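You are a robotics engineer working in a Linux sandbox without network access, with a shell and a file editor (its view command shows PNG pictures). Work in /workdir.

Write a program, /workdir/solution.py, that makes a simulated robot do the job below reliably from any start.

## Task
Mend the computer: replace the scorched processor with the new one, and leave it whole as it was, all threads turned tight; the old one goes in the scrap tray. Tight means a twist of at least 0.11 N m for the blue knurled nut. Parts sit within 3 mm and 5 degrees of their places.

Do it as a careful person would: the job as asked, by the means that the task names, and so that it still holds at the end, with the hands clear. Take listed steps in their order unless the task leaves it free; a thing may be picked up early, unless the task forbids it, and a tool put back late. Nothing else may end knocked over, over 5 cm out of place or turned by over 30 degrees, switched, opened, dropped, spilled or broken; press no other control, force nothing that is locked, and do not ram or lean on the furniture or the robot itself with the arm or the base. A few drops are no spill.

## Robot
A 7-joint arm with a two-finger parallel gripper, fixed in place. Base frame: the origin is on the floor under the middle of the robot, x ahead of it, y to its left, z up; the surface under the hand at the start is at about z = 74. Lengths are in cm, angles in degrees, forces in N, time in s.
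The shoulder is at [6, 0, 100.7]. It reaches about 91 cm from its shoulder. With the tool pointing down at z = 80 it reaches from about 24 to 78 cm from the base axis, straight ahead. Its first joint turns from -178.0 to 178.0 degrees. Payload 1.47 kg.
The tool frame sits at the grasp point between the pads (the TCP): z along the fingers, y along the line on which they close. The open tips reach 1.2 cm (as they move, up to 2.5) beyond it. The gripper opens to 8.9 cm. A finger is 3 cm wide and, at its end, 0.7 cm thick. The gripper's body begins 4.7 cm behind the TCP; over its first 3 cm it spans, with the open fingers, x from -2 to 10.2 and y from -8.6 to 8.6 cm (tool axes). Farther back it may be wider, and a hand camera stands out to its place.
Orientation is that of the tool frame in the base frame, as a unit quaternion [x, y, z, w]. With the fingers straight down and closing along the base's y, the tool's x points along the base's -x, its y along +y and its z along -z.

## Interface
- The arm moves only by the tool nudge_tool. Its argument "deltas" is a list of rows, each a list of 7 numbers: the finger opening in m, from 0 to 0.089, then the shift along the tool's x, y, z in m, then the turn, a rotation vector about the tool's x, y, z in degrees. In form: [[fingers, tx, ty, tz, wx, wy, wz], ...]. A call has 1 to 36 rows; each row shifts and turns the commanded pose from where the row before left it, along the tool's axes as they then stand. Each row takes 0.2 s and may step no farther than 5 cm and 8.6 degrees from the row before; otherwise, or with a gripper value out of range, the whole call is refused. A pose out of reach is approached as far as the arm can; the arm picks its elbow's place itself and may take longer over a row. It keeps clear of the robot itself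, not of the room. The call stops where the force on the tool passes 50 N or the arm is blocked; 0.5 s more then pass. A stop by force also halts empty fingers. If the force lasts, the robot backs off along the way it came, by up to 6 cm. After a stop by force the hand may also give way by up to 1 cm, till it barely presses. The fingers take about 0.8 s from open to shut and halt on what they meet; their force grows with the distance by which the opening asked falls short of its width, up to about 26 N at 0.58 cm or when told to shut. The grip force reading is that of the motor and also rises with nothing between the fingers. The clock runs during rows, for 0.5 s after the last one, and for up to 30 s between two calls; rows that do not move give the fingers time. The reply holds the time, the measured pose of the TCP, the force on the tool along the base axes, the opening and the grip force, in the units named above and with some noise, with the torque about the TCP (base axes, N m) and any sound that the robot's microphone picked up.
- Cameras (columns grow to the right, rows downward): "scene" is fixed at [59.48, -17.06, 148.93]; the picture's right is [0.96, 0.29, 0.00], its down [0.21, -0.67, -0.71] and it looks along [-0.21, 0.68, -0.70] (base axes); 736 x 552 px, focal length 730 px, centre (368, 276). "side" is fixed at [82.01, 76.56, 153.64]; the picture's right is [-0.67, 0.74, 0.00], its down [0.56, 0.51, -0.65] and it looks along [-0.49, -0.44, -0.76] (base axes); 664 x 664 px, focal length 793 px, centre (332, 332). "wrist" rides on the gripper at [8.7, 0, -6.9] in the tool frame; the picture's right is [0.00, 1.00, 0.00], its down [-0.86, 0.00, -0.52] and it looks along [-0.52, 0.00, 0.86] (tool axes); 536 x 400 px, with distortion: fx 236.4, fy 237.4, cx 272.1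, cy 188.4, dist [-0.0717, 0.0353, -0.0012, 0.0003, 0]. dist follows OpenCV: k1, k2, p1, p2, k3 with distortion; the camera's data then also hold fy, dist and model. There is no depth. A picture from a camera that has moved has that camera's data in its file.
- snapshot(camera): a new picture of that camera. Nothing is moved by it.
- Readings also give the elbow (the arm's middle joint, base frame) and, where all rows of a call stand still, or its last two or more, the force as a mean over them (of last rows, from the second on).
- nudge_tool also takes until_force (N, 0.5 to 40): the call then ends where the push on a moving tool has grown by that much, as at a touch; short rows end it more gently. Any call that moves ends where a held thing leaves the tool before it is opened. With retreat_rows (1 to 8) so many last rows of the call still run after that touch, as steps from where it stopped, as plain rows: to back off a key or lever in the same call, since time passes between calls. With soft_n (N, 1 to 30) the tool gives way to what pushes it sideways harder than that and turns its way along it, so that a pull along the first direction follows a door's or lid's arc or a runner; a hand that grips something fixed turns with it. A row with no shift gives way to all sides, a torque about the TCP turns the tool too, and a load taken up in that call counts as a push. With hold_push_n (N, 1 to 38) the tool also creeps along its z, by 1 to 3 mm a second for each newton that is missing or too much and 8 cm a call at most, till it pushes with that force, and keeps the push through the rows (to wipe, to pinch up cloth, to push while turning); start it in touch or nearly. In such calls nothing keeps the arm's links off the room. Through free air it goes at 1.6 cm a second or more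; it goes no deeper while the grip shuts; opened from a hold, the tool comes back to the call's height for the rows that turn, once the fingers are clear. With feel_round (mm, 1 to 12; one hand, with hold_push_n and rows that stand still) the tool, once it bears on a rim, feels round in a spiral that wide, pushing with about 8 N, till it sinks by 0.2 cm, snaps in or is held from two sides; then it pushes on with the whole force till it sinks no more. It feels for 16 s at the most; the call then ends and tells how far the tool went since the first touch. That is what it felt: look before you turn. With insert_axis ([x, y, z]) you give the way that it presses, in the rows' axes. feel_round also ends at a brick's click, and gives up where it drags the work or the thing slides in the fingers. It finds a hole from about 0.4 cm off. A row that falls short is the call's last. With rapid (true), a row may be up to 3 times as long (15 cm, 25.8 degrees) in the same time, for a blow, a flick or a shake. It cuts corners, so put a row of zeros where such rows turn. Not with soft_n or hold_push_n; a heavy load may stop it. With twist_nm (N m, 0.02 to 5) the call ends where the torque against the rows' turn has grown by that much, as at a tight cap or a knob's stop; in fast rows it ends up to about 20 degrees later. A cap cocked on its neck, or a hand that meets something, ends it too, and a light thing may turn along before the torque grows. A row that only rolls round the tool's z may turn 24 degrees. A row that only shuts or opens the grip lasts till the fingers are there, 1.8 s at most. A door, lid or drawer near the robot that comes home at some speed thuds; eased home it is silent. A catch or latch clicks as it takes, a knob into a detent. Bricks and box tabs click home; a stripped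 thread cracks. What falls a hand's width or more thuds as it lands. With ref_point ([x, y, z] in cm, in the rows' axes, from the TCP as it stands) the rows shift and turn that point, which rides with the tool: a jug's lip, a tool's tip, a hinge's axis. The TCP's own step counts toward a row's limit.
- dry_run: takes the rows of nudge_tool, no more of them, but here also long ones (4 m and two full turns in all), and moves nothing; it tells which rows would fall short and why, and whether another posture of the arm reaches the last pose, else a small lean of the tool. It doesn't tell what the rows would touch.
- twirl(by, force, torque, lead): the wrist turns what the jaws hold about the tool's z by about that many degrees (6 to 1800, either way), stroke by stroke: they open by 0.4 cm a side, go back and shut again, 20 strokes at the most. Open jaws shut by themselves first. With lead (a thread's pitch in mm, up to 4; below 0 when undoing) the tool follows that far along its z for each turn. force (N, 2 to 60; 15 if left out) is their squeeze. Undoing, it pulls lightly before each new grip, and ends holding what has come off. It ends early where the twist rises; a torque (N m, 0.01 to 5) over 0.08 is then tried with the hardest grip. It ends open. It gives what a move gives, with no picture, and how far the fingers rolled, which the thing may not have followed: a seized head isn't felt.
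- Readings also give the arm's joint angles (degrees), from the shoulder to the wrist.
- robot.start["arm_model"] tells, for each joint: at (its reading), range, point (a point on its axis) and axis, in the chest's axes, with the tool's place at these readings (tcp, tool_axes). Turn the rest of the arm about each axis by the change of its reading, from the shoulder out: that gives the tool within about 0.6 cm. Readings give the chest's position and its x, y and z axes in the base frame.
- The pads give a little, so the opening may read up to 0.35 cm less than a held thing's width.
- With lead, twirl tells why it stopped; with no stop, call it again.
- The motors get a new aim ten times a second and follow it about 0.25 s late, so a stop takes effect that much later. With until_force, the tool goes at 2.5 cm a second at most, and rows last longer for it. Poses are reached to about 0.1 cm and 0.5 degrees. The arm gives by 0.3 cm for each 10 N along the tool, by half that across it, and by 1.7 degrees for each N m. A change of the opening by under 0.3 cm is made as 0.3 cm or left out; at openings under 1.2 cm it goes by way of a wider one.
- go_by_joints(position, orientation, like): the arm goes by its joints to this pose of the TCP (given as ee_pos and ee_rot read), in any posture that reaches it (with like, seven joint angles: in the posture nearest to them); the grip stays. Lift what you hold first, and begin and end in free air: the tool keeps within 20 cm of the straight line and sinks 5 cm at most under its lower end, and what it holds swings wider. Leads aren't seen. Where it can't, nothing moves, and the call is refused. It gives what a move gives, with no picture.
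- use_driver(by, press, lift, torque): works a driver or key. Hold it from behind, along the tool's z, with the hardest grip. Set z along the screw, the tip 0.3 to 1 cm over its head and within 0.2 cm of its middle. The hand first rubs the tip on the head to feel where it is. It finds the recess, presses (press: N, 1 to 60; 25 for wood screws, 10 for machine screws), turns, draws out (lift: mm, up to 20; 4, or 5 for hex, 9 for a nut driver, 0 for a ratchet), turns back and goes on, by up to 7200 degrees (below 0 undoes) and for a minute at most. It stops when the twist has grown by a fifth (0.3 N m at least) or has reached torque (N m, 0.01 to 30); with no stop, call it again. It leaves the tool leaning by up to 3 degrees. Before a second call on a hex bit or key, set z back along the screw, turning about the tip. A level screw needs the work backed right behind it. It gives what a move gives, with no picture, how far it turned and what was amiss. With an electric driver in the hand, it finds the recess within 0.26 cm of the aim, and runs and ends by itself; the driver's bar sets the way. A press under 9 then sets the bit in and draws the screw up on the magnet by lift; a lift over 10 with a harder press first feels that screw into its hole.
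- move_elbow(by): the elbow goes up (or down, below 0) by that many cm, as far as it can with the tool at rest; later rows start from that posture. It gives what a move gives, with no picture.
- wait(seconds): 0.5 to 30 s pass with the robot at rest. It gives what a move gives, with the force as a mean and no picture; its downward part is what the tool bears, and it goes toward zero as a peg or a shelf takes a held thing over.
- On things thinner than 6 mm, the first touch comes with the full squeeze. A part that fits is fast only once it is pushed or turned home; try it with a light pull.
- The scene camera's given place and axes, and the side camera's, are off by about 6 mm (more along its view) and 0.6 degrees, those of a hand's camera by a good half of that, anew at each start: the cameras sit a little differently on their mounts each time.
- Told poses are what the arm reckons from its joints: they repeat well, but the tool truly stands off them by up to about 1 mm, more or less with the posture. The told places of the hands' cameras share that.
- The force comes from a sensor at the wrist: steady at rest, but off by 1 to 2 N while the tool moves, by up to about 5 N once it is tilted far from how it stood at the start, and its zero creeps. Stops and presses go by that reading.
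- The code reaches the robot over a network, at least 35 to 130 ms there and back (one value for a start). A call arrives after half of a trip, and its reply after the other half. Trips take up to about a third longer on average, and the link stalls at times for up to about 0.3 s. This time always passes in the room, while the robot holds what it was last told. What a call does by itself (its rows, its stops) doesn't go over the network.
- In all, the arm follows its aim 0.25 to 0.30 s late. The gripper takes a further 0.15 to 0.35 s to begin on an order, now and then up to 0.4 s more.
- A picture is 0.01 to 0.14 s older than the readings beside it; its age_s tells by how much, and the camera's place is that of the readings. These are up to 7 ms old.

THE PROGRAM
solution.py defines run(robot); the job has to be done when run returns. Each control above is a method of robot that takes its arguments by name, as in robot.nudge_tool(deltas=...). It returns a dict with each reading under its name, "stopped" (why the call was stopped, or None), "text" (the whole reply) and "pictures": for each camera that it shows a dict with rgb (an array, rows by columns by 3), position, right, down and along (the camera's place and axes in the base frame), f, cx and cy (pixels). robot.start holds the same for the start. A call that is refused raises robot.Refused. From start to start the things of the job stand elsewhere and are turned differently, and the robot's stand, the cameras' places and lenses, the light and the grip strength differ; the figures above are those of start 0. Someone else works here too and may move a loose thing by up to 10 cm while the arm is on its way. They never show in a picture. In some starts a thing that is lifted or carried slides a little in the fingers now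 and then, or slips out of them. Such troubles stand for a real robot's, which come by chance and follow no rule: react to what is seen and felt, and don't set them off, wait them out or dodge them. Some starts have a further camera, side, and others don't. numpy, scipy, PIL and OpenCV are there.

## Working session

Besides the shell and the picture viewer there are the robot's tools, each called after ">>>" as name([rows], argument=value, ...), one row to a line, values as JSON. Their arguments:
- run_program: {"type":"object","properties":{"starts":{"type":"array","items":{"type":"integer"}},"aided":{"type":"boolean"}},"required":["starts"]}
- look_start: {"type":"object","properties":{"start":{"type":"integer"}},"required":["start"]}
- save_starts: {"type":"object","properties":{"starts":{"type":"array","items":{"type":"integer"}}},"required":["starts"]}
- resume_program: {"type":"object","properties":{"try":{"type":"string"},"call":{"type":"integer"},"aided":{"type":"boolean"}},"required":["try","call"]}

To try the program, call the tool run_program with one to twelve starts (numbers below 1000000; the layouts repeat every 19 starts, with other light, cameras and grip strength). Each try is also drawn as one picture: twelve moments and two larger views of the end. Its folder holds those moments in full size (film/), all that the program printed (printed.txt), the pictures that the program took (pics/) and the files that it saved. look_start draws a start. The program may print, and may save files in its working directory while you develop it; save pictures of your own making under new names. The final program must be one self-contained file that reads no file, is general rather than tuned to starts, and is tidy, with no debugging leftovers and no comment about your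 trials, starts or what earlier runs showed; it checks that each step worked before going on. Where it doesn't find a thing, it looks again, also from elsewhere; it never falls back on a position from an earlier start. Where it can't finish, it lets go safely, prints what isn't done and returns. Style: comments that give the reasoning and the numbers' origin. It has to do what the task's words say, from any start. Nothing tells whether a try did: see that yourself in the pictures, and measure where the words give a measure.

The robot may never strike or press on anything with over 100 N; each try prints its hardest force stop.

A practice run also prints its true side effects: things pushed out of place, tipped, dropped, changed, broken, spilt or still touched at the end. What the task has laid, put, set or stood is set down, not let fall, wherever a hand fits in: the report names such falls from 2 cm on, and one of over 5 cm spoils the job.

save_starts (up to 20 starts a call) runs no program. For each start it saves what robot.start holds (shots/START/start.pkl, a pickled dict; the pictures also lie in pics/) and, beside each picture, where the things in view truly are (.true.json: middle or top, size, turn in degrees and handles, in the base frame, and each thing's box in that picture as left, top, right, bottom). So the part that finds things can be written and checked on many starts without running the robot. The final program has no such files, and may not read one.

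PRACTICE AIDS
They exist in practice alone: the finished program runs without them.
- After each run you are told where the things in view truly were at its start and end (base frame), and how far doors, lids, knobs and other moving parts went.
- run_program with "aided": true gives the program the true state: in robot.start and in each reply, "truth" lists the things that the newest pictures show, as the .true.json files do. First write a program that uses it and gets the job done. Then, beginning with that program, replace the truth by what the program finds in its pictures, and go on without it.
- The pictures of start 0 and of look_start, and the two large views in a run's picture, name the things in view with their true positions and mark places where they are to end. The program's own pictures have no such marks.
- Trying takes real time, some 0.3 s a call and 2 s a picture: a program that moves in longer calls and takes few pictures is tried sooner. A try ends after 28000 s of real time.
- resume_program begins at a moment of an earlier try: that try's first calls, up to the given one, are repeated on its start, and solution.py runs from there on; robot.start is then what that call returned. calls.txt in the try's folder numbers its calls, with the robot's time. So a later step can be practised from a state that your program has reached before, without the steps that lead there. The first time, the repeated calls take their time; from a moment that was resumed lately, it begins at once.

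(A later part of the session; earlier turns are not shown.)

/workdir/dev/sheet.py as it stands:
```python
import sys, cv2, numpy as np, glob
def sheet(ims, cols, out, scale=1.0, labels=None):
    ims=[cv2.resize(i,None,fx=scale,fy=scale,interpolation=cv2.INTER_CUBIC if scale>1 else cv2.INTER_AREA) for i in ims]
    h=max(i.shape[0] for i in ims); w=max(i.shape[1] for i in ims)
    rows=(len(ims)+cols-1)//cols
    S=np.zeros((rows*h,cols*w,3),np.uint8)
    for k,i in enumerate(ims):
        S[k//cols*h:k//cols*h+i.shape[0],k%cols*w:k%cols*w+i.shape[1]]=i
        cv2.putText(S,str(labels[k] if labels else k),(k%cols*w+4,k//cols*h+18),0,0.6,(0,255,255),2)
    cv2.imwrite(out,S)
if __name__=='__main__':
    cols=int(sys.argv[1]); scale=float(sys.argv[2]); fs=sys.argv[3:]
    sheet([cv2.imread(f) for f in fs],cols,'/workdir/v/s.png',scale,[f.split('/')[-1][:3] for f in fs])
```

```bash
cd /workdir; ls; ls src dev runs; wc -l src/*.py; cat src/a_geometry.py src/b_models.py
```

```text
dev
pics
runs
shots
solution.py
src
start0
v
dev:
calib.py
cs.py
dims.pkl
dims.py
e1.py
e10.py
e11.py
e12.py
e2.py
e3.py
e4.py
e5.py
e6.py
e7.py
e8.py
e9.py
fix0.pkl
geo.py
head4.py
lib0.py
multi.py
ov.py
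sheet.py
show.py
t1.py
t2.py
t3.py
t4.py
t5.py
vt.py

runs:
002_start0
003_start0
004_start0
005_start0
006_start0
007_start0
008_start1
008_start10
008_start12
008_start13
008_start16
008_start17
008_start2
008_start5
008_start6
008_start7
008_start8
008_start9
009_start0
010_start0
010_start1
010_start2
010_start3
010_start4
010_start5
011_start4
012_start4
013_start4
014_start4
015_start4

src:
a_geometry.py
b_models.py
c_vision.py
d_search.py
  179 src/a_geometry.py
   66 src/b_models.py
  133 src/c_vision.py
  156 src/d_search.py
  534 total
import cv2
import numpy as np
from scipy.optimize import least_squares
from scipy.spatial.transform import Rotation

UP = np.array([0.0, 0.0, 1.0])


# ---------------------------------------------------------------- poses

def spin(vector):
    """Rotation matrix (or matrices) of a rotation vector in degrees."""
    return Rotation.from_rotvec(np.radians(np.asarray(vector, float))).as_matrix()


def spin_of(matrix):
    return np.degrees(Rotation.from_matrix(matrix).as_rotvec())


def pose(place=(0, 0, 0), axes=np.eye(3)):
    """4 x 4 pose; stacks of places or axes give a stack of poses."""
    place, axes = np.asarray(place, float), np.asarray(axes, float)
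    T = np.zeros(np.broadcast_shapes(place.shape[:-1], axes.shape[:-2]) + (4, 4))
    T[..., :3, :3], T[..., :3, 3], T[..., 3, 3] = axes, place, 1
    return T


def level(x, y, z, yaw=0.0):
    return pose((x, y, z), spin([0, 0, yaw]))


def step(six):
    """Pose of a small shift (cm) and turn (degrees)."""
    return pose(six[..., :3], spin(six[..., 3:]))


def inverse(T):
    return np.linalg.inv(T)


def apply(T, points):
    """Points (n x 3) as moved by one pose or by each of a stack of poses."""
    return np.asarray(points, float) @ np.swapaxes(T[..., :3, :3], -1, -2) + T[..., None, :3, 3]


def raised(T, by):
    return pose((0, 0, by)) @ T


def wrap(angle, period=360):
    return (angle + period / 2) % period - period / 2


def yaw_of(T):
    return np.degrees(np.arctan2(T[1, 0], T[0, 0]))


def tilt_of(T):
    return np.degrees(np.arccos(np.clip(T[..., 2, 2], -1, 1)))


def unit(v):
    return v / np.maximum(np.linalg.norm(v, axis=-1, keepdims=True), 1e-9)


# ---------------------------------------------------------------- shapes

class Prism:
    """A convex outline (anticlockwise) drawn out from z0 to z1.

    colours names the colour of the top, the sides and the underside, or of all
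    three. sharp tells which of its edges show well in a picture: 'all', 'top' or 'none'.
    """

    def __init__(self, outline, z0, z1, colours, sharp='all'):
        self.outline, self.z0, self.z1 = np.asarray(outline, float), z0, z1
        self.colours = colours.split() * (3 if ' ' not in colours else 1)
        self.sharp = sharp
        n = len(self.outline)
        self.low, self.high = np.c_[self.outline, [z0] * n], np.c_[self.outline, [z1] * n]
        sides = unit(np.cross(np.roll(self.low, -1, 0) - self.low, UP))
        self.normals = np.vstack([UP, -UP, sides])
        self.offsets = np.r_[z1, -z0, np.sum(sides * self.low, 1)]
        self.middle = (self.low + self.high).mean(0) / 2
        self.radius = np.linalg.norm(self.low - self.middle, axis=1).max()

    def moved(self, u, z):
        return Prism(self.outline + (u, 0), self.z0 + z, self.z1 + z, ' '.join(self.colours), self.sharp)

    def outside(self, points):
        """How far the points lie outside (below 0: inside)."""
        return (points @ self.normals.T - self.offsets).max(-1)

    def edges(self):
        """Each edge's ends, the normals of its two faces, and whether it is rounded."""
        n = len(self.outline)
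        for i in range(n if self.sharp != 'none' else 0):
            j, side = (i + 1) % n, self.normals[2 + i]
            yield self.high[i], self.high[j], UP, side, False
            if self.sharp == 'all':
                yield self.low[i], self.low[j], -UP, side, False
                yield self.low[j], self.high[j], side, self.normals[2 + j], n > 4

    def surface(self, spacing):
        """Points spread over the faces, with their normals, areas and colours."""
        def spread(a, b):
            count = max(1, round(abs(b - a) / spacing))
            return a + (b - a) * (np.arange(count) + 0.5) / count

        lo, hi = self.outline.min(0), self.outline.max(0)
        flat = np.array([(x, y, self.middle[2]) for x in spread(lo[0], hi[0]) for y in spread(lo[1], hi[1])])
        flat = flat[self.outside(flat) < 0.01]
        area = cv2.contourArea(self.outline.astype(np.float32)) / len(flat)
        for x, y, _ in flat:
            yield (x, y, self.z1), UP, area, self.colours[0]
            yield (x, y, self.z0), -UP, area, self.colours[2]
        if self.z1 - self.z0 > 0.05:
            for a, b, normal in zip(self.outline, np.roll(self.outline, -1, 0), self.normals[2:]):
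                length = np.linalg.norm(b - a)
                cells = [(*(a + (b - a) * s / length), z) for s in spread(0, length) for z in spread(self.z0, self.z1)]
                for cell in cells:
                    yield cell, normal, length * (self.z1 - self.z0) / len(cells), self.colours[1]


def box(u0, u1, v0, v1, z0, z1, colours, sharp='all'):
    (u0, u1), (v0, v1) = sorted((u0, u1)), sorted((v0, v1))
    return Prism([(u0, v0), (u1, v0), (u1, v1), (u0, v1)], z0, z1, colours, sharp)


def disc(u, v, radius, z0, z1, colours, sharp='all'):
    n = 16 if radius > 0.7 else 8
    angles = (np.arange(n) + 0.5) * 2 * np.pi / n
    radius /= np.cos(np.pi / n) ** (2 / 3)  # the chords then lie on the circle on average
    return Prism(np.c_[u + radius * np.cos(angles), v + radius * np.sin(angles)], z0, z1, colours, sharp)


class Shape:
    """A thing made of prisms, with the edges and the coloured skin that a camera can see."""

    def __init__(self, prisms, spacing=None):
        self.prisms = prisms
        self.corners = np.vstack([np.vstack([p.low, p.high]) for p in prisms])
        self.radius = np.linalg.norm(self.corners, axis=1).max()
        if spacing:
            self._cut_edges()
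            self._spread_skin(spacing)

    def _cut_edges(self):
        """Edges are cut into pieces of up to 7 mm; pieces within another prism are no edges."""
        pieces = []
        for prism in self.prisms:
            for a, b, first, second, rounded in prism.edges():
                count = int(np.ceil(np.linalg.norm(b - a) / 0.7))
                for k in range(count):
                    middle = a + (b - a) * (k + 0.5) / count
                    if all(other.outside(middle) > (0.005 if other.colours == prism.colours else -0.005)
                           for other in self.prisms if other is not prism):
                        pieces.append((middle, (b - a) / count, first, second, rounded))
        self.edge_at, self.edge_along, self.edge_first, self.edge_second, self.edge_round = map(np.array, zip(*pieces))

    def _spread_skin(self, spacing):
        cells = [cell for prism in self.prisms for cell in prism.surface(spacing)]
        at, normal, area, colour = map(np.array, zip(*cells))
        bare = np.all([p.outside(at + 0.008 * normal) > 0 for p in self.prisms], 0)
        self.skin_at, self.skin_normal, self.skin_area, self.skin_colour = at[bare], normal[bare], area[bare], colour[bare]

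    def cast(self, origin, rays):
        """Distance along unit rays to the shape (inf for a miss), and the prism that is met."""
        depth, met = np.full(len(rays), np.inf), np.full(len(rays), -1)
        for k, prism in enumerate(self.prisms):
            to = prism.middle - origin
            near = np.flatnonzero(rays @ to >= np.sqrt(to @ to - prism.radius ** 2)
                                  if to @ to > prism.radius ** 2 else np.ones(len(rays)))
            slope = rays[near] @ prism.normals.T
            t = (prism.offsets - prism.normals @ origin) / np.where(slope == 0, 1e-12, slope)
            enter, leave = np.where(slope < 0, t, -np.inf).max(1), np.where(slope >= 0, t, np.inf).min(1)
            hit = (enter < leave) & (enter > 0) & (enter < depth[near])
            depth[near[hit]], met[near[hit]] = enter[hit], k
        return depth, met


# ---------------------------------------------------------------- the things of the job

def fingertip(width):
    """How far the fingertips reach beyond the TCP: they swing on 5.5 cm links, from 1.2 cm when open to 2.5."""
    return np.sqrt(5.5 ** 2 - (3.55 - (8.89 - width) / 2) ** 2) - 3.0


def hand_shape(width, margin=0.0):
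    """The gripper in the tool frame."""
    tip, half, m = fingertip(width), width / 2, margin
    prisms = [box(-2.1, 2.1, -5.2, 5.2, -8.0, -4.7 + m, 'any'), box(-3.9, 3.9, -5.2, 5.2, -24.0, -8.0, 'any')]
    for s in (-1, 1):
        prisms += [box(-1.55 - m, 1.55 + m, s * (half - m), s * (half + 0.7 + m), tip - 3.9, tip + m, 'any'),
                   box(-1.0 - m, 1.0 + m, s * half, s * (half + 1.3 + m), tip - 4.6, tip - 0.9 + m, 'any'),
                   box(-1.55 - m, 1.55 + m, s * min(half + 0.3, 1.6), s * (half + 2.0 + m), -6.5, tip - 3.9 + m, 'any'),
                   box(-1.0 - m, 1.0 + m, s * half, s * (half + 3.6 + m), -7.5, tip - 5.2 + m, 'any'),
                   box(-1.0 - m, 1.0 + m, s * half, s * 8.6, -10.0, -4.9 + m, 'any')]
    return Shape(prisms)


def case_shape():
    """Origin on the table under the socket; u runs along the studs, v toward the ports."""
    prisms = [box(-10, 10, -9.55, 9.55, 0, 0.3, 'any', 'none'), box(-9.2, 9.2, -8.7, 8.7, 1.44, 1.6, 'board', 'none'),
              box(-10, 10, -9.55, -9.3, 0, 2.6, 'any', 'none'), box(-10, 10, 9.3, 9.55, 0, 6.0, 'any', 'none'),
              box(8.3, 8.55, -7.7, 5.3, 1.6, 4.0, 'any', 'none'),  # memory
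              box(-0.58, 4.58, -8.35, -7.47, 1.6, 2.5, 'grey', 'top'),  # power plug
              disc(-6.21, -6.81, 0.93, 1.6, 1.88, 'grey any any', 'top'),  # coin cell
              Prism([(-3.9, -3.93), (-1.84, -3.93), (-3.9, -1.87)], 1.6, 1.61, 'yellow', 'top'),
              box(-2.5, 2.5, -2, 2, 1.6, 2.44, 'grey', 'none'), box(-1.7, 1.7, -1.7, 1.7, 2.44, 2.45, 'yellow', 'top')]
    prisms += [box(u0, u1, 6.5, 8.67, 1.6, top, 'grey any any', 'top') for u0, u1, top in  # ports
               ((-8.3, -5.3, 4.5), (-3.9, -2.1, 3.9), (-1.3, 0.5, 3.9), (1.22, 4.4, 2.9), (5.8, 7.4, 3.5))]
    prisms += [disc(-8.2, 3.8 - 1.3 * k, 0.4, 1.6, 2.5, 'any', 'top') for k in range(7)]  # capacitors
    for s in (-1, 1):
        prisms += [box(9.72 * s, 10 * s, -9.55, 9.55, 0, 2.6, 'any', 'none'), disc(4.6 * s, 0, 0.25, 1.6, 9.3, 'any', 'none')]
        for t in (-1, 1):  # the socket's corner posts
            prisms += [box(1.3 * s, 2.5 * s, 2.06 * t, 2.5 * t, 1.6, 2.75, 'grey', 'top'),
                       box(2.06 * s, 2.5 * s, 1.3 * t, 2.06 * t, 1.6, 2.75, 'grey', 'top')]
    return Shape(prisms, 1.0)


def tray_shape():
    prisms = [box(-6.3, 6.3, -4.8, 4.8, 0, 0.4, 'red', 'none')]
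    for s in (-1, 1):
        prisms += [box(5.9 * s, 6.5 * s, -4.6, 4.6, 0, 2.5, 'red'), box(-6.1, 6.1, 4.4 * s, 5 * s, 0, 2.5, 'red')]
    return Shape(prisms, 1.0)


CASE, TRAY = case_shape(), tray_shape()
CARRIER = Shape([box(-4.25, 4.25, -4.25, 4.25, 0, 0.4, 'pink'), box(-1.4, 1.4, -1.4, 1.4, 0.4, 1.8, 'any', 'none')], 0.8)
NUT = Shape([disc(0, 0, 1.29, -0.2, 0.73, 'nut'), disc(0, 0, 0.7, -0.75, -0.2, 'nut'),
             disc(0, 0, 0.31, -0.76, 0.74, 'any')], 0.4)
FAN = Shape([box(-2.48, 2.48, -2.48, 2.48, -0.9, 0.89, 'dark'), box(-5.48, 5.48, -1.08, 1.08, 0.5, 0.89, 'dark'),
             disc(0, 0, 2.1, 0.89, 0.9, 'blades', 'none')], 0.6)
BLOCK = Shape([box(-2.5, 2.5, -2.5, 2.5, -1.69, 1.72, 'fins any any'), box(-2.49, 2.49, -2.49, 2.49, -1.7, -1.69, 'copper', 'none'),
               box(-5.51, 5.51, -1.09, 1.09, -1.4, -1.15, 'grey')], 0.6)
CHIP = Shape([box(-2, 2, -2, 2, -0.275, -0.2, 'chip', 'top'), box(-1.77, 1.77, -1.77, 1.77, -0.2, 0.15, 'grey any any', 'top'),
              Prism([(-1.76, -1.76), (-0.41, -1.76), (-1.76, -0.41)], 0.15, 0.16, 'yellow', 'top')], 0.4)

# Where the parts' middles sit in the case.
CHIP_SEAT, BLOCK_SEAT, FAN_SEAT = level(0, 0, 2.76), level(0, 0, 4.72), level(0, 0, 7.32)
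NUT_SEATS = level(-4.6, 0, 9.0), level(4.6, 0, 9.0)
COMPUTER = Shape(CASE.prisms + [prism.moved(seat[0, 3], seat[2, 3]) for shape, seat in
                                ((BLOCK, BLOCK_SEAT), (FAN, FAN_SEAT), (NUT, NUT_SEATS[0]), (NUT, NUT_SEATS[1]))
                                for prism in shape.prisms], 1.3)
```

```bash
cd /workdir; cat src/c_vision.py src/d_search.py; cat dev/vt.py; cat dev/t5.py
```

```text
# ---------------------------------------------------------------- pictures

def ramp(x, off, on):
    return np.clip((x - off) / (on - off), 0, 1)


def sample(image, pixels):
    """Bilinear values of an image at pixels (... x 2); 0 outside it."""
    flat = pixels.reshape(-1, 2).astype(np.float32)
    grid = np.vstack([flat, np.zeros((-len(flat) % 1024, 2), np.float32)]).reshape(-1, 1024, 2)
    values = cv2.remap(image, grid, None, cv2.INTER_LINEAR).reshape(len(grid) * 1024, -1)
    return values[:len(flat)].reshape(pixels.shape[:-1] + image.shape[2:])


class View:
    """A picture with its camera; for the wrist camera also the hand that shows in it."""

    def __init__(self, picture, fix=np.eye(4), tool=None, width=None):
        axes = np.array([picture['right'], picture['down'], picture['along']], float).T
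        self.told = pose(picture['position'], Rotation.from_matrix(axes).as_matrix())
        self.camera = self.told @ fix
        self.focal = np.array([picture['f'], picture.get('fy', picture['f'])], float)
        self.centre = np.array([picture['cx'], picture['cy']], float)
        self.dist = np.array(picture.get('dist', np.zeros(5)), float)
        self.image = cv2.GaussianBlur(np.asarray(picture['rgb'], np.float32), (0, 0), 0.6)
        self.size = np.array(self.image.shape[1::-1])
        self.layers, self.soft = None, {1: self.image}
        self.tool = tool
        self.hand = [] if tool is None else [(hand_shape(width, 0.12), tool)]

    @property
    def place(self):
        return self.camera[:3, 3]

    def blurred(self, blur):
        if blur not in self.soft:
            self.soft[blur] = cv2.GaussianBlur(self.image, (0, 0), 0.7 * blur)
        return self.soft[blur]

    def project(self, points, camera=None):
        camera = self.camera if camera is None else camera
        d = (points - camera[:3, 3]) @ camera[:3, :3]
        depth = np.maximum(d[..., 2], 0.01)
        x, y = d[..., 0] / depth, d[..., 1] / depth
        k1, k2, p1, p2, _ = self.dist
        r2 = np.minimum(x * x + y * y, 3)  # far outside the picture the lens's polynomial is not valid
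        k = 1 + r2 * (k1 + r2 * k2)
        bent = np.stack([x * k + 2 * p1 * x * y + p2 * (r2 + 2 * x * x),
                         y * k + p1 * (r2 + 2 * y * y) + 2 * p2 * x * y], -1)
        return bent * self.focal + self.centre

    def rays(self, pixels):
        flat = ((pixels - self.centre) / self.focal).reshape(-1, 1, 2)
        flat = cv2.undistortPoints(flat, np.eye(3), self.dist).reshape(-1, 2)
        return unit(np.c_[flat, np.ones(len(flat))]) @ self.camera[:3, :3].T

    def within(self, pixels, border=4):
        return np.all((pixels > border) & (pixels < self.size - border), -1)

    def depth(self, rays, things):
        """Distance along the rays to the nearest of the things, which are (shape, pose) pairs."""
        depths = [shape.cast(apply(inverse(T), [self.place])[0], rays @ T[:3, :3])[0] for shape, T in things]
        return np.min(depths + [np.full(len(rays), np.inf)], 0)

    def edges(self, shape, T, others):
        """The pieces of the shape's edges that this picture shows."""
        to_camera = apply(inverse(T), [self.place])[0] - shape.edge_at
        first, second = (np.sum(unit(to_camera) * n, 1) > 0 for n in (shape.edge_first, shape.edge_second))
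        index = np.flatnonzero(np.where(shape.edge_round, first != second, first | second))
        ends = [apply(T, shape.edge_at[index] + s * shape.edge_along[index]) for s in (-0.4, 0.4)]
        pixels = [self.project(end) for end in ends]
        seen = self.within(pixels[0]) & self.within(pixels[1]) & (np.linalg.norm(pixels[1] - pixels[0], axis=1) > 0.8)
        for end in ends:
            way = end - self.place
            seen &= self.depth(unit(way), [(shape, T)] + others + self.hand) > np.linalg.norm(way, axis=1) - 0.06
        return index[seen]

    def trace(self, shape, T, index):
        """Four pixels along each piece of edge, and the direction across it."""
        points = shape.edge_at[index, None] + np.array([-0.36, -0.12, 0.12, 0.36])[:, None] * shape.edge_along[index, None]
        pixels = self.project(apply(T, points.reshape(-1, 3))).reshape(T.shape[:-2] + (len(index), 4, 2))
        return pixels, unit(pixels[..., 3, :] - pixels[..., 0, :])[..., ::-1] * (1, -1)

    def measure(self, shape, T, others, reach):
        """Where the picture has the shape's edges, looked for within reach pixels across each piece.

        Gives the pieces' middles on the shape, their pixels, the directions across and weights.
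        """
        index = self.edges(shape, T, others)
        if not len(index):
            return np.zeros((0, 3)), np.zeros((0, 2)), np.zeros((0, 2)), np.zeros(0)
        pixels, across = self.trace(shape, T, index)
        offsets = np.arange(-reach - 0.75, reach + 0.8, 0.25)
        profile = sample(self.image, pixels[:, :, None] + offsets[:, None] * across[:, None, None]).mean(1)
        slope, offsets = np.linalg.norm(profile[:, 4:] - profile[:, :-4], axis=2), offsets[2:-2]
        peak = (slope[:, 1:-1] >= slope[:, :-2]) & (slope[:, 1:-1] >= slope[:, 2:])
        worth = peak * np.sqrt(slope[:, 1:-1]) * np.exp(-0.5 * (offsets[1:-1] / reach) ** 2)
        best, rows = worth.argmax(1) + 1, np.arange(len(index))
        a, b, c = (slope[rows, best + k] for k in (-1, 0, 1))
        found = offsets[best] + 0.125 * np.clip((c - a) / np.maximum(2 * b - a - c, 1e-3), -1, 1)
        weight = (worth.max(1) > 0) * ramp(b, 5, 25)  # grain alone makes slopes of up to about 5 levels a pixel
        middle = self.project(apply(T, shape.edge_at[index]))
        return shape.edge_at[index], middle + found[:, None] * across, across, weight


def misses(view, T, measured, camera=None):
    """By how many pixels a pose misses measured edges."""
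    at, pixels, across, _ = measured
    return np.sum((view.project(apply(T, at), camera) - pixels) * across, 1)


def polish(views, shape, T, spread, others=(), reaches=(2.5, 1.5, 1.0)):
    """Fit a pose to the edges in the pictures.

    spread is how far it may be off in each of its own six directions; 0 pins a direction.
    Gives the pose and the share of the edges in view that lie within 0.7 pixels of it.
    """
    spread, q = np.asarray(spread, float), np.zeros(6)
    for reach in reaches:
        measured = [view.measure(shape, T @ step(q * spread), list(others), reach) for view in views]
        weight = np.concatenate([m[3] for m in measured])

        def miss(q):
            return np.concatenate([misses(view, T @ step(q * spread), m) for view, m in zip(views, measured)])

        for _ in range(4):  # Gauss-Newton; an edge is good to about half a pixel, and one far off counts little
            r = miss(q)
            J = np.array([miss(q + 0.01 * e) - r for e in np.eye(6)]).T / 0.01
            w = weight / 0.5 ** 2 / (1 + (r / (0.4 * reach)) ** 2)
            q = q - np.linalg.solve(J.T * w @ J + np.eye(6), J.T * w @ r + q)
    return T @ step(q * spread), np.sum((np.abs(miss(q)) < 0.7) * (weight > 0.1)) / max(len(weight), 12)


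# ---------------------------------------------------------------- finding things

def colour_layers(image):
    """How well each pixel fits each colour of the job, from 0 to 1.

    Colours are told by the log ratios of red and blue to green, which shade leaves nearly alone. The limits
    lie between the ranges that the materials show under warm and cool, dim and bright light.
    """
    logs = np.log(image + 10)
    red, blue, bright = logs[..., 0] - logs[..., 1], logs[..., 2] - logs[..., 1], image.max(2)
    green = ramp(red, -0.12, -0.24) * ramp(blue, 0.15, 0.02)
    bluish = ramp(blue, 0.12, 0.3) * ramp(red, 0.05, -0.05)
    mat_level = np.median(np.append(bright[(green > 0.9) & (bright > 40)], 100))
    # The nut's blue is greener than the board's by a third, and the board is the commonest blue.
    hue = -red / np.maximum(blue, 0.1)
    hue /= np.clip(np.median(np.append(hue[(blue > 0.4) & (bright > 50)], 0.65)), 0.5, 0.75)
    neutral = ramp(np.abs(red - 0.02), 0.22, 0.12) * ramp(np.abs(blue + 0.05), 0.3, 0.18)
    grey = cv2.cvtColor(image, cv2.COLOR_RGB2GRAY)
    ribbed = cv2.GaussianBlur(np.abs(grey - cv2.GaussianBlur(grey, (0, 0), 2)), (0, 0), 2) / mat_level
    layers = {'mat': green * ramp(bright / mat_level, 0.4, 0.6),
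              'chip': green * ramp(bright / mat_level, 0.8, 0.55),
              'nut': bluish * ramp(hue, 1.15, 1.35),
              'board': bluish * ramp(hue, 1.35, 1.15),
              'red': ramp(red, 0.45, 0.7) * ramp(blue, -0.5, -0.3),
              'pink': ramp(red, 0.2, 0.35) * ramp(red, 0.85, 0.7) * ramp(blue, -0.1, 0.0),
              'yellow': ramp(blue, -0.3, -0.5) * ramp(red, 0.55, 0.4),
              'copper': ramp(blue, -0.25, -0.45) * ramp(red, 0.25, 0.4),
              'dark': ramp(bright / mat_level, 0.55, 0.35) * ramp(blue, 0.45, 0.25) * ramp(red, -0.35, -0.15),
              'grey': neutral * ramp(bright / mat_level, 0.3, 0.5),
              'fins': ramp(ribbed, 0.03, 0.08) * (1 - np.maximum(green, ramp(blue, 0.35, 0.5)))}
    layers['blades'] = np.maximum(layers['red'], 0.5 * layers['dark'])
    return layers


class Evidence:
    """What a picture says for a shape being here or there, given the other things known to be in it."""

    def __init__(self, view, shape, others):
        self.view, self.shape, self.others = view, shape, list(others)
        if view.layers is None:
            view.layers = colour_layers(view.image)
        layers = view.layers
        self.depth, behind = self._backdrop()
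        explained = sum(layers[name] * (behind == name) for name in layers)
        names, self.kind = np.unique(shape.skin_colour, return_inverse=True)
        maps = []
        for name in names:
            if name == 'any':  # mirroring metal has no colour of its own: it merely hides what is behind it
                maps.append(0.4 * (1 - 2 * explained) * (behind != 'any'))
            else:  # a colour that the backdrop may have as well counts less
                usual = (behind == name) | ((behind == 'any') & (name in ('grey', 'dark', 'fins', 'chip')))
                maps.append(layers[name] * np.where(usual, 0.3, 1) - (1 - layers[name]) * (0.3 + 0.7 * explained))
        self.maps = np.array(maps, np.float32)
        self.maps[:, [0, -1]] = self.maps[:, :, [0, -1]] = 0  # all beyond the picture is clipped onto its rim

    def _backdrop(self):
        """Depth and colour of the known things at each pixel, cast at every third."""
        view = self.view
        grid = np.stack(np.meshgrid(*(np.arange(1, n + 2, 3.0) for n in view.size)), -1)
        rays = view.rays(grid)
        depth, colour = np.full(len(rays), np.inf), np.full(len(rays), 'any', 'U6')
        for shape, T in self.others + view.hand:
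            origin, local = apply(inverse(T), [view.place])[0], rays @ T[:3, :3]
            d, met = shape.cast(origin, local)
            near = np.flatnonzero(d < depth)
            top = origin[2] + d[near] * local[near, 2] > np.array([p.z1 for p in shape.prisms])[met[near]] - 1e-3
            depth[near], colour[near] = d[near], np.array([p.colours for p in shape.prisms])[met[near], np.where(top, 0, 1)]
        return (a.reshape(grid.shape[:2]).repeat(3, 0).repeat(3, 1)[:view.size[1], :view.size[0]] for a in (depth, colour))

    def at(self, points, kind):
        """The evidence at points, and whether nothing known hides them."""
        x, y = np.moveaxis(np.clip(np.rint(self.view.project(points)), 0, self.view.size - 1).astype(int), -1, 0)
        return self.maps[kind, y, x], np.linalg.norm(points - self.view.place, axis=-1) < self.depth[y, x] + 0.5

    def colour(self, poses):
        """Evidence summed over the pixels that each pose would cover, in units of the shape's usual outline."""
        points = apply(poses, self.shape.skin_at)
        way = self.view.place - points
        distance = np.linalg.norm(way, axis=-1)
        facing = np.sum(way * (self.shape.skin_normal @ np.swapaxes(poses[..., :3, :3], -1, -2)), -1) / distance
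        values, seen = self.at(points, self.kind)
        area = np.maximum(facing, 0) * self.shape.skin_area * (distance.mean() / distance) ** 2
        return np.sum(area * values * seen, -1) / (0.3 * self.shape.skin_area.sum())

    def outline(self, poses, index, blur):
        """Mean contrast across the given pieces of edge, from 0 to 1, for each pose."""
        if not len(index):
            return np.zeros(len(poses))
        pixels, across = self.view.trace(self.shape, poses, index)
        image = self.view.blurred(blur)
        side = blur * across[..., None, :]
        contrast = np.linalg.norm((sample(image, pixels + side) - sample(image, pixels - side)).mean(-2), axis=-1)
        return np.sum(contrast / (contrast + 30), -1) / max(len(index), 12)


def rate(evidence, T):
    """Colour and outline scores of one pose, as means over the pictures."""
    return np.mean([(e.colour(T[None])[0], e.outline(T[None], e.view.edges(e.shape, T, e.others), 1)[0]) for e in evidence], 0)


def climb(evidence, T, spread, rounds=9, count=120):
    """Search round a pose by drawing poses and closing in on the best; colour leads at first, edges at the end."""
    rng = np.random.default_rng(0)
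    spread = np.asarray(spread, float)
    mean, shape = np.zeros(6), np.eye(6)
    for k in range(rounds):
        if k % 3 == 0:
            index = [e.view.edges(e.shape, T @ step(mean * spread), e.others) for e in evidence]
        q = mean + rng.standard_normal((count, 6)) @ np.linalg.cholesky(shape).T
        q[0] = mean
        poses = T @ step(q * spread)
        blur = 2 if k < rounds // 2 else 1
        score = sum(e.colour(poses) + 1.5 * e.outline(poses, i, blur) for e, i in zip(evidence, index)) / len(evidence)
        best = q[np.argsort(0.003 * np.sum((q * (spread > 0)) ** 2, 1) - score)[:count // 8]]
        shape = 0.3 * shape + 0.7 * (best - mean).T @ (best - mean) / len(best) * 0.8
        mean = best.mean(0)
    return T @ step(mean * spread)


def likely_places(evidence, places, count):
    """The few of many places round which the shape's colours gather best, whichever way it is turned."""
    shape = evidence[0].shape
    core = min(np.ptp(shape.corners, axis=0)[:2]) / 2
    angles = np.radians(np.arange(0, 360, 45))
    ring = np.c_[np.cos(angles), np.sin(angles), 0 * angles]
    inner, outer = np.vstack([0.3 * core * ring[::2], 0.75 * core * ring]), (1.5 * core + 0.5) * ring
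    score = 0
    for e in evidence:
        for offsets, weight in ((inner, 1), (outer, -0.6)):
            values, seen = e.at(places[:, None] + offsets, slice(None))
            score = score + weight * np.mean(np.maximum(values.max(0), 0) * seen, 1)
    chosen = []
    for _ in range(count):
        chosen.append(places[np.argmax(score)])
        score[np.linalg.norm((places - chosen[-1])[:, :2], axis=1) < max(core, 1.5)] = -np.inf
    return chosen


def hunt(evidence, places, turns, spread, candidates=4, keep=6):
    """Best poses of a shape anywhere among the places, at any of the turns (poses about the origin)."""
    rng = np.random.default_rng(0)
    poses = []
    for place in likely_places(evidence, places, candidates):
        tries = np.repeat(turns, max(1, 600 // len(turns)), 0)
        poses.append(pose(place) @ tries @ step(rng.standard_normal((len(tries), 6)) * spread))
    poses = np.concatenate(poses)
    score = sum(np.concatenate([e.colour(some) for some in np.array_split(poses, 8)]) for e in evidence)
    found = []
    for _ in range(keep):  # each start differs from the others by 2 cm or 40 degrees
        T = poses[np.argmax(score)]
        score[(np.linalg.norm(poses[:, :3, 3] - T[:3, 3], axis=1) < 2)
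              & (np.linalg.norm(spin_of(T[:3, :3].T @ poses[:, :3, :3]), axis=1) < 40)] = -np.inf
        found.append(climb(evidence, T, spread))
    return sorted(found, key=lambda T: -rate(evidence, T) @ (1, 1.5))
import sys,pickle,glob,cv2,numpy as np
sys.path.insert(0,'/workdir/dev')
from sheet import sheet
for f in sorted(glob.glob('/workdir/src/[a-d]_*.py')): exec(compile(open(f).read(),f,'exec'))
def shots(run): return pickle.load(open(f'/workdir/runs/{run}/shots.pkl','rb'))
def mk(s,fix=np.eye(4)):
    return View(s['pic'],fix,pose(s['p'],s['R']),s['w']) if s['cam']=='wrist' else View(s['pic'])
def tru(s,name): return [t for t in s['truth'] if t['name']==name]
def overlay(v,items,scale=3,crop=None,gamma=0.7,others=()):
    im=cv2.resize(np.uint8(255*(v.image[...,::-1]/255.).clip(0,1)**gamma),None,fx=scale,fy=scale,interpolation=cv2.INTER_CUBIC)
    allp=[]
    for k,(sh,T) in enumerate(items):
        idx=v.edges(sh,T,[x for j,x in enumerate(items) if j!=k]+list(others))
        if not len(idx): continue
        px,_=v.trace(sh,T,idx); px=(px+0.5)*scale-0.5
        if crop is not None and k==crop[0]: allp=px.reshape(-1,2)
        for p in px: cv2.line(im,tuple((p[0]*16).astype(int).tolist()),tuple((p[3]*16).astype(int).tolist()),[(0,255,255),(255,0,255),(0,255,0),(0,128,255)][k%4],1,cv2.LINE_AA,4)
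    if crop is not None:
        c=(v.project(items[crop[0]][1][:3,3])*scale).astype(int); h=crop[1]
        im=np.pad(im,((h,h),(h,h),(0,0))); c=np.clip(c,0,np.array(im.shape[1::-1])-2*h); im=im[c[1]:c[1]+2*h,c[0]:c[0]+2*h].copy()
    return im
def stack(C,n=5):
    return [(CHIP,C@CHIP_SEAT),(BLOCK,C@level(0,0,4.72)),(FAN,C@level(0,0,7.32)),(NUT,C@level(-4.6,0,9.0)),(NUT,C@level(4.6,0,9.0))][:n]
from vt import *
import time,geo
print(len(COMPUTER.skin_at),len(COMPUTER.edge_at),[len(s.skin_at) for s in (NUT,FAN,BLOCK,CHIP,TRAY,CARRIER)])
g=np.array([(x,y,76.5) for x in np.arange(-30,90,1.5) for y in np.arange(-85,85,1.5) if 20<np.hypot(x,y)<85])
turns=np.array([level(0,0,-2.5,y) for y in range(0,360,10)])
for s in range(19):
    st=geo.start(s); t=[x for x in geo.truth(s) if x['name']=='processor fan'][0]; t0=time.time()
    ev=[Evidence(View(st['pictures']['scene']),COMPUTER,[])]
    R=hunt(ev,g,turns,[1,1,0.3,0,0,4])
    print(s,[(np.round(T[:2,3]-t['centre'][:2],1).tolist(),round(wrap(yaw_of(T)-t['yaw'])),rate(ev,T).round(2).tolist()) for T in R[:2]],'%.1f'%(time.time()-t0))
```

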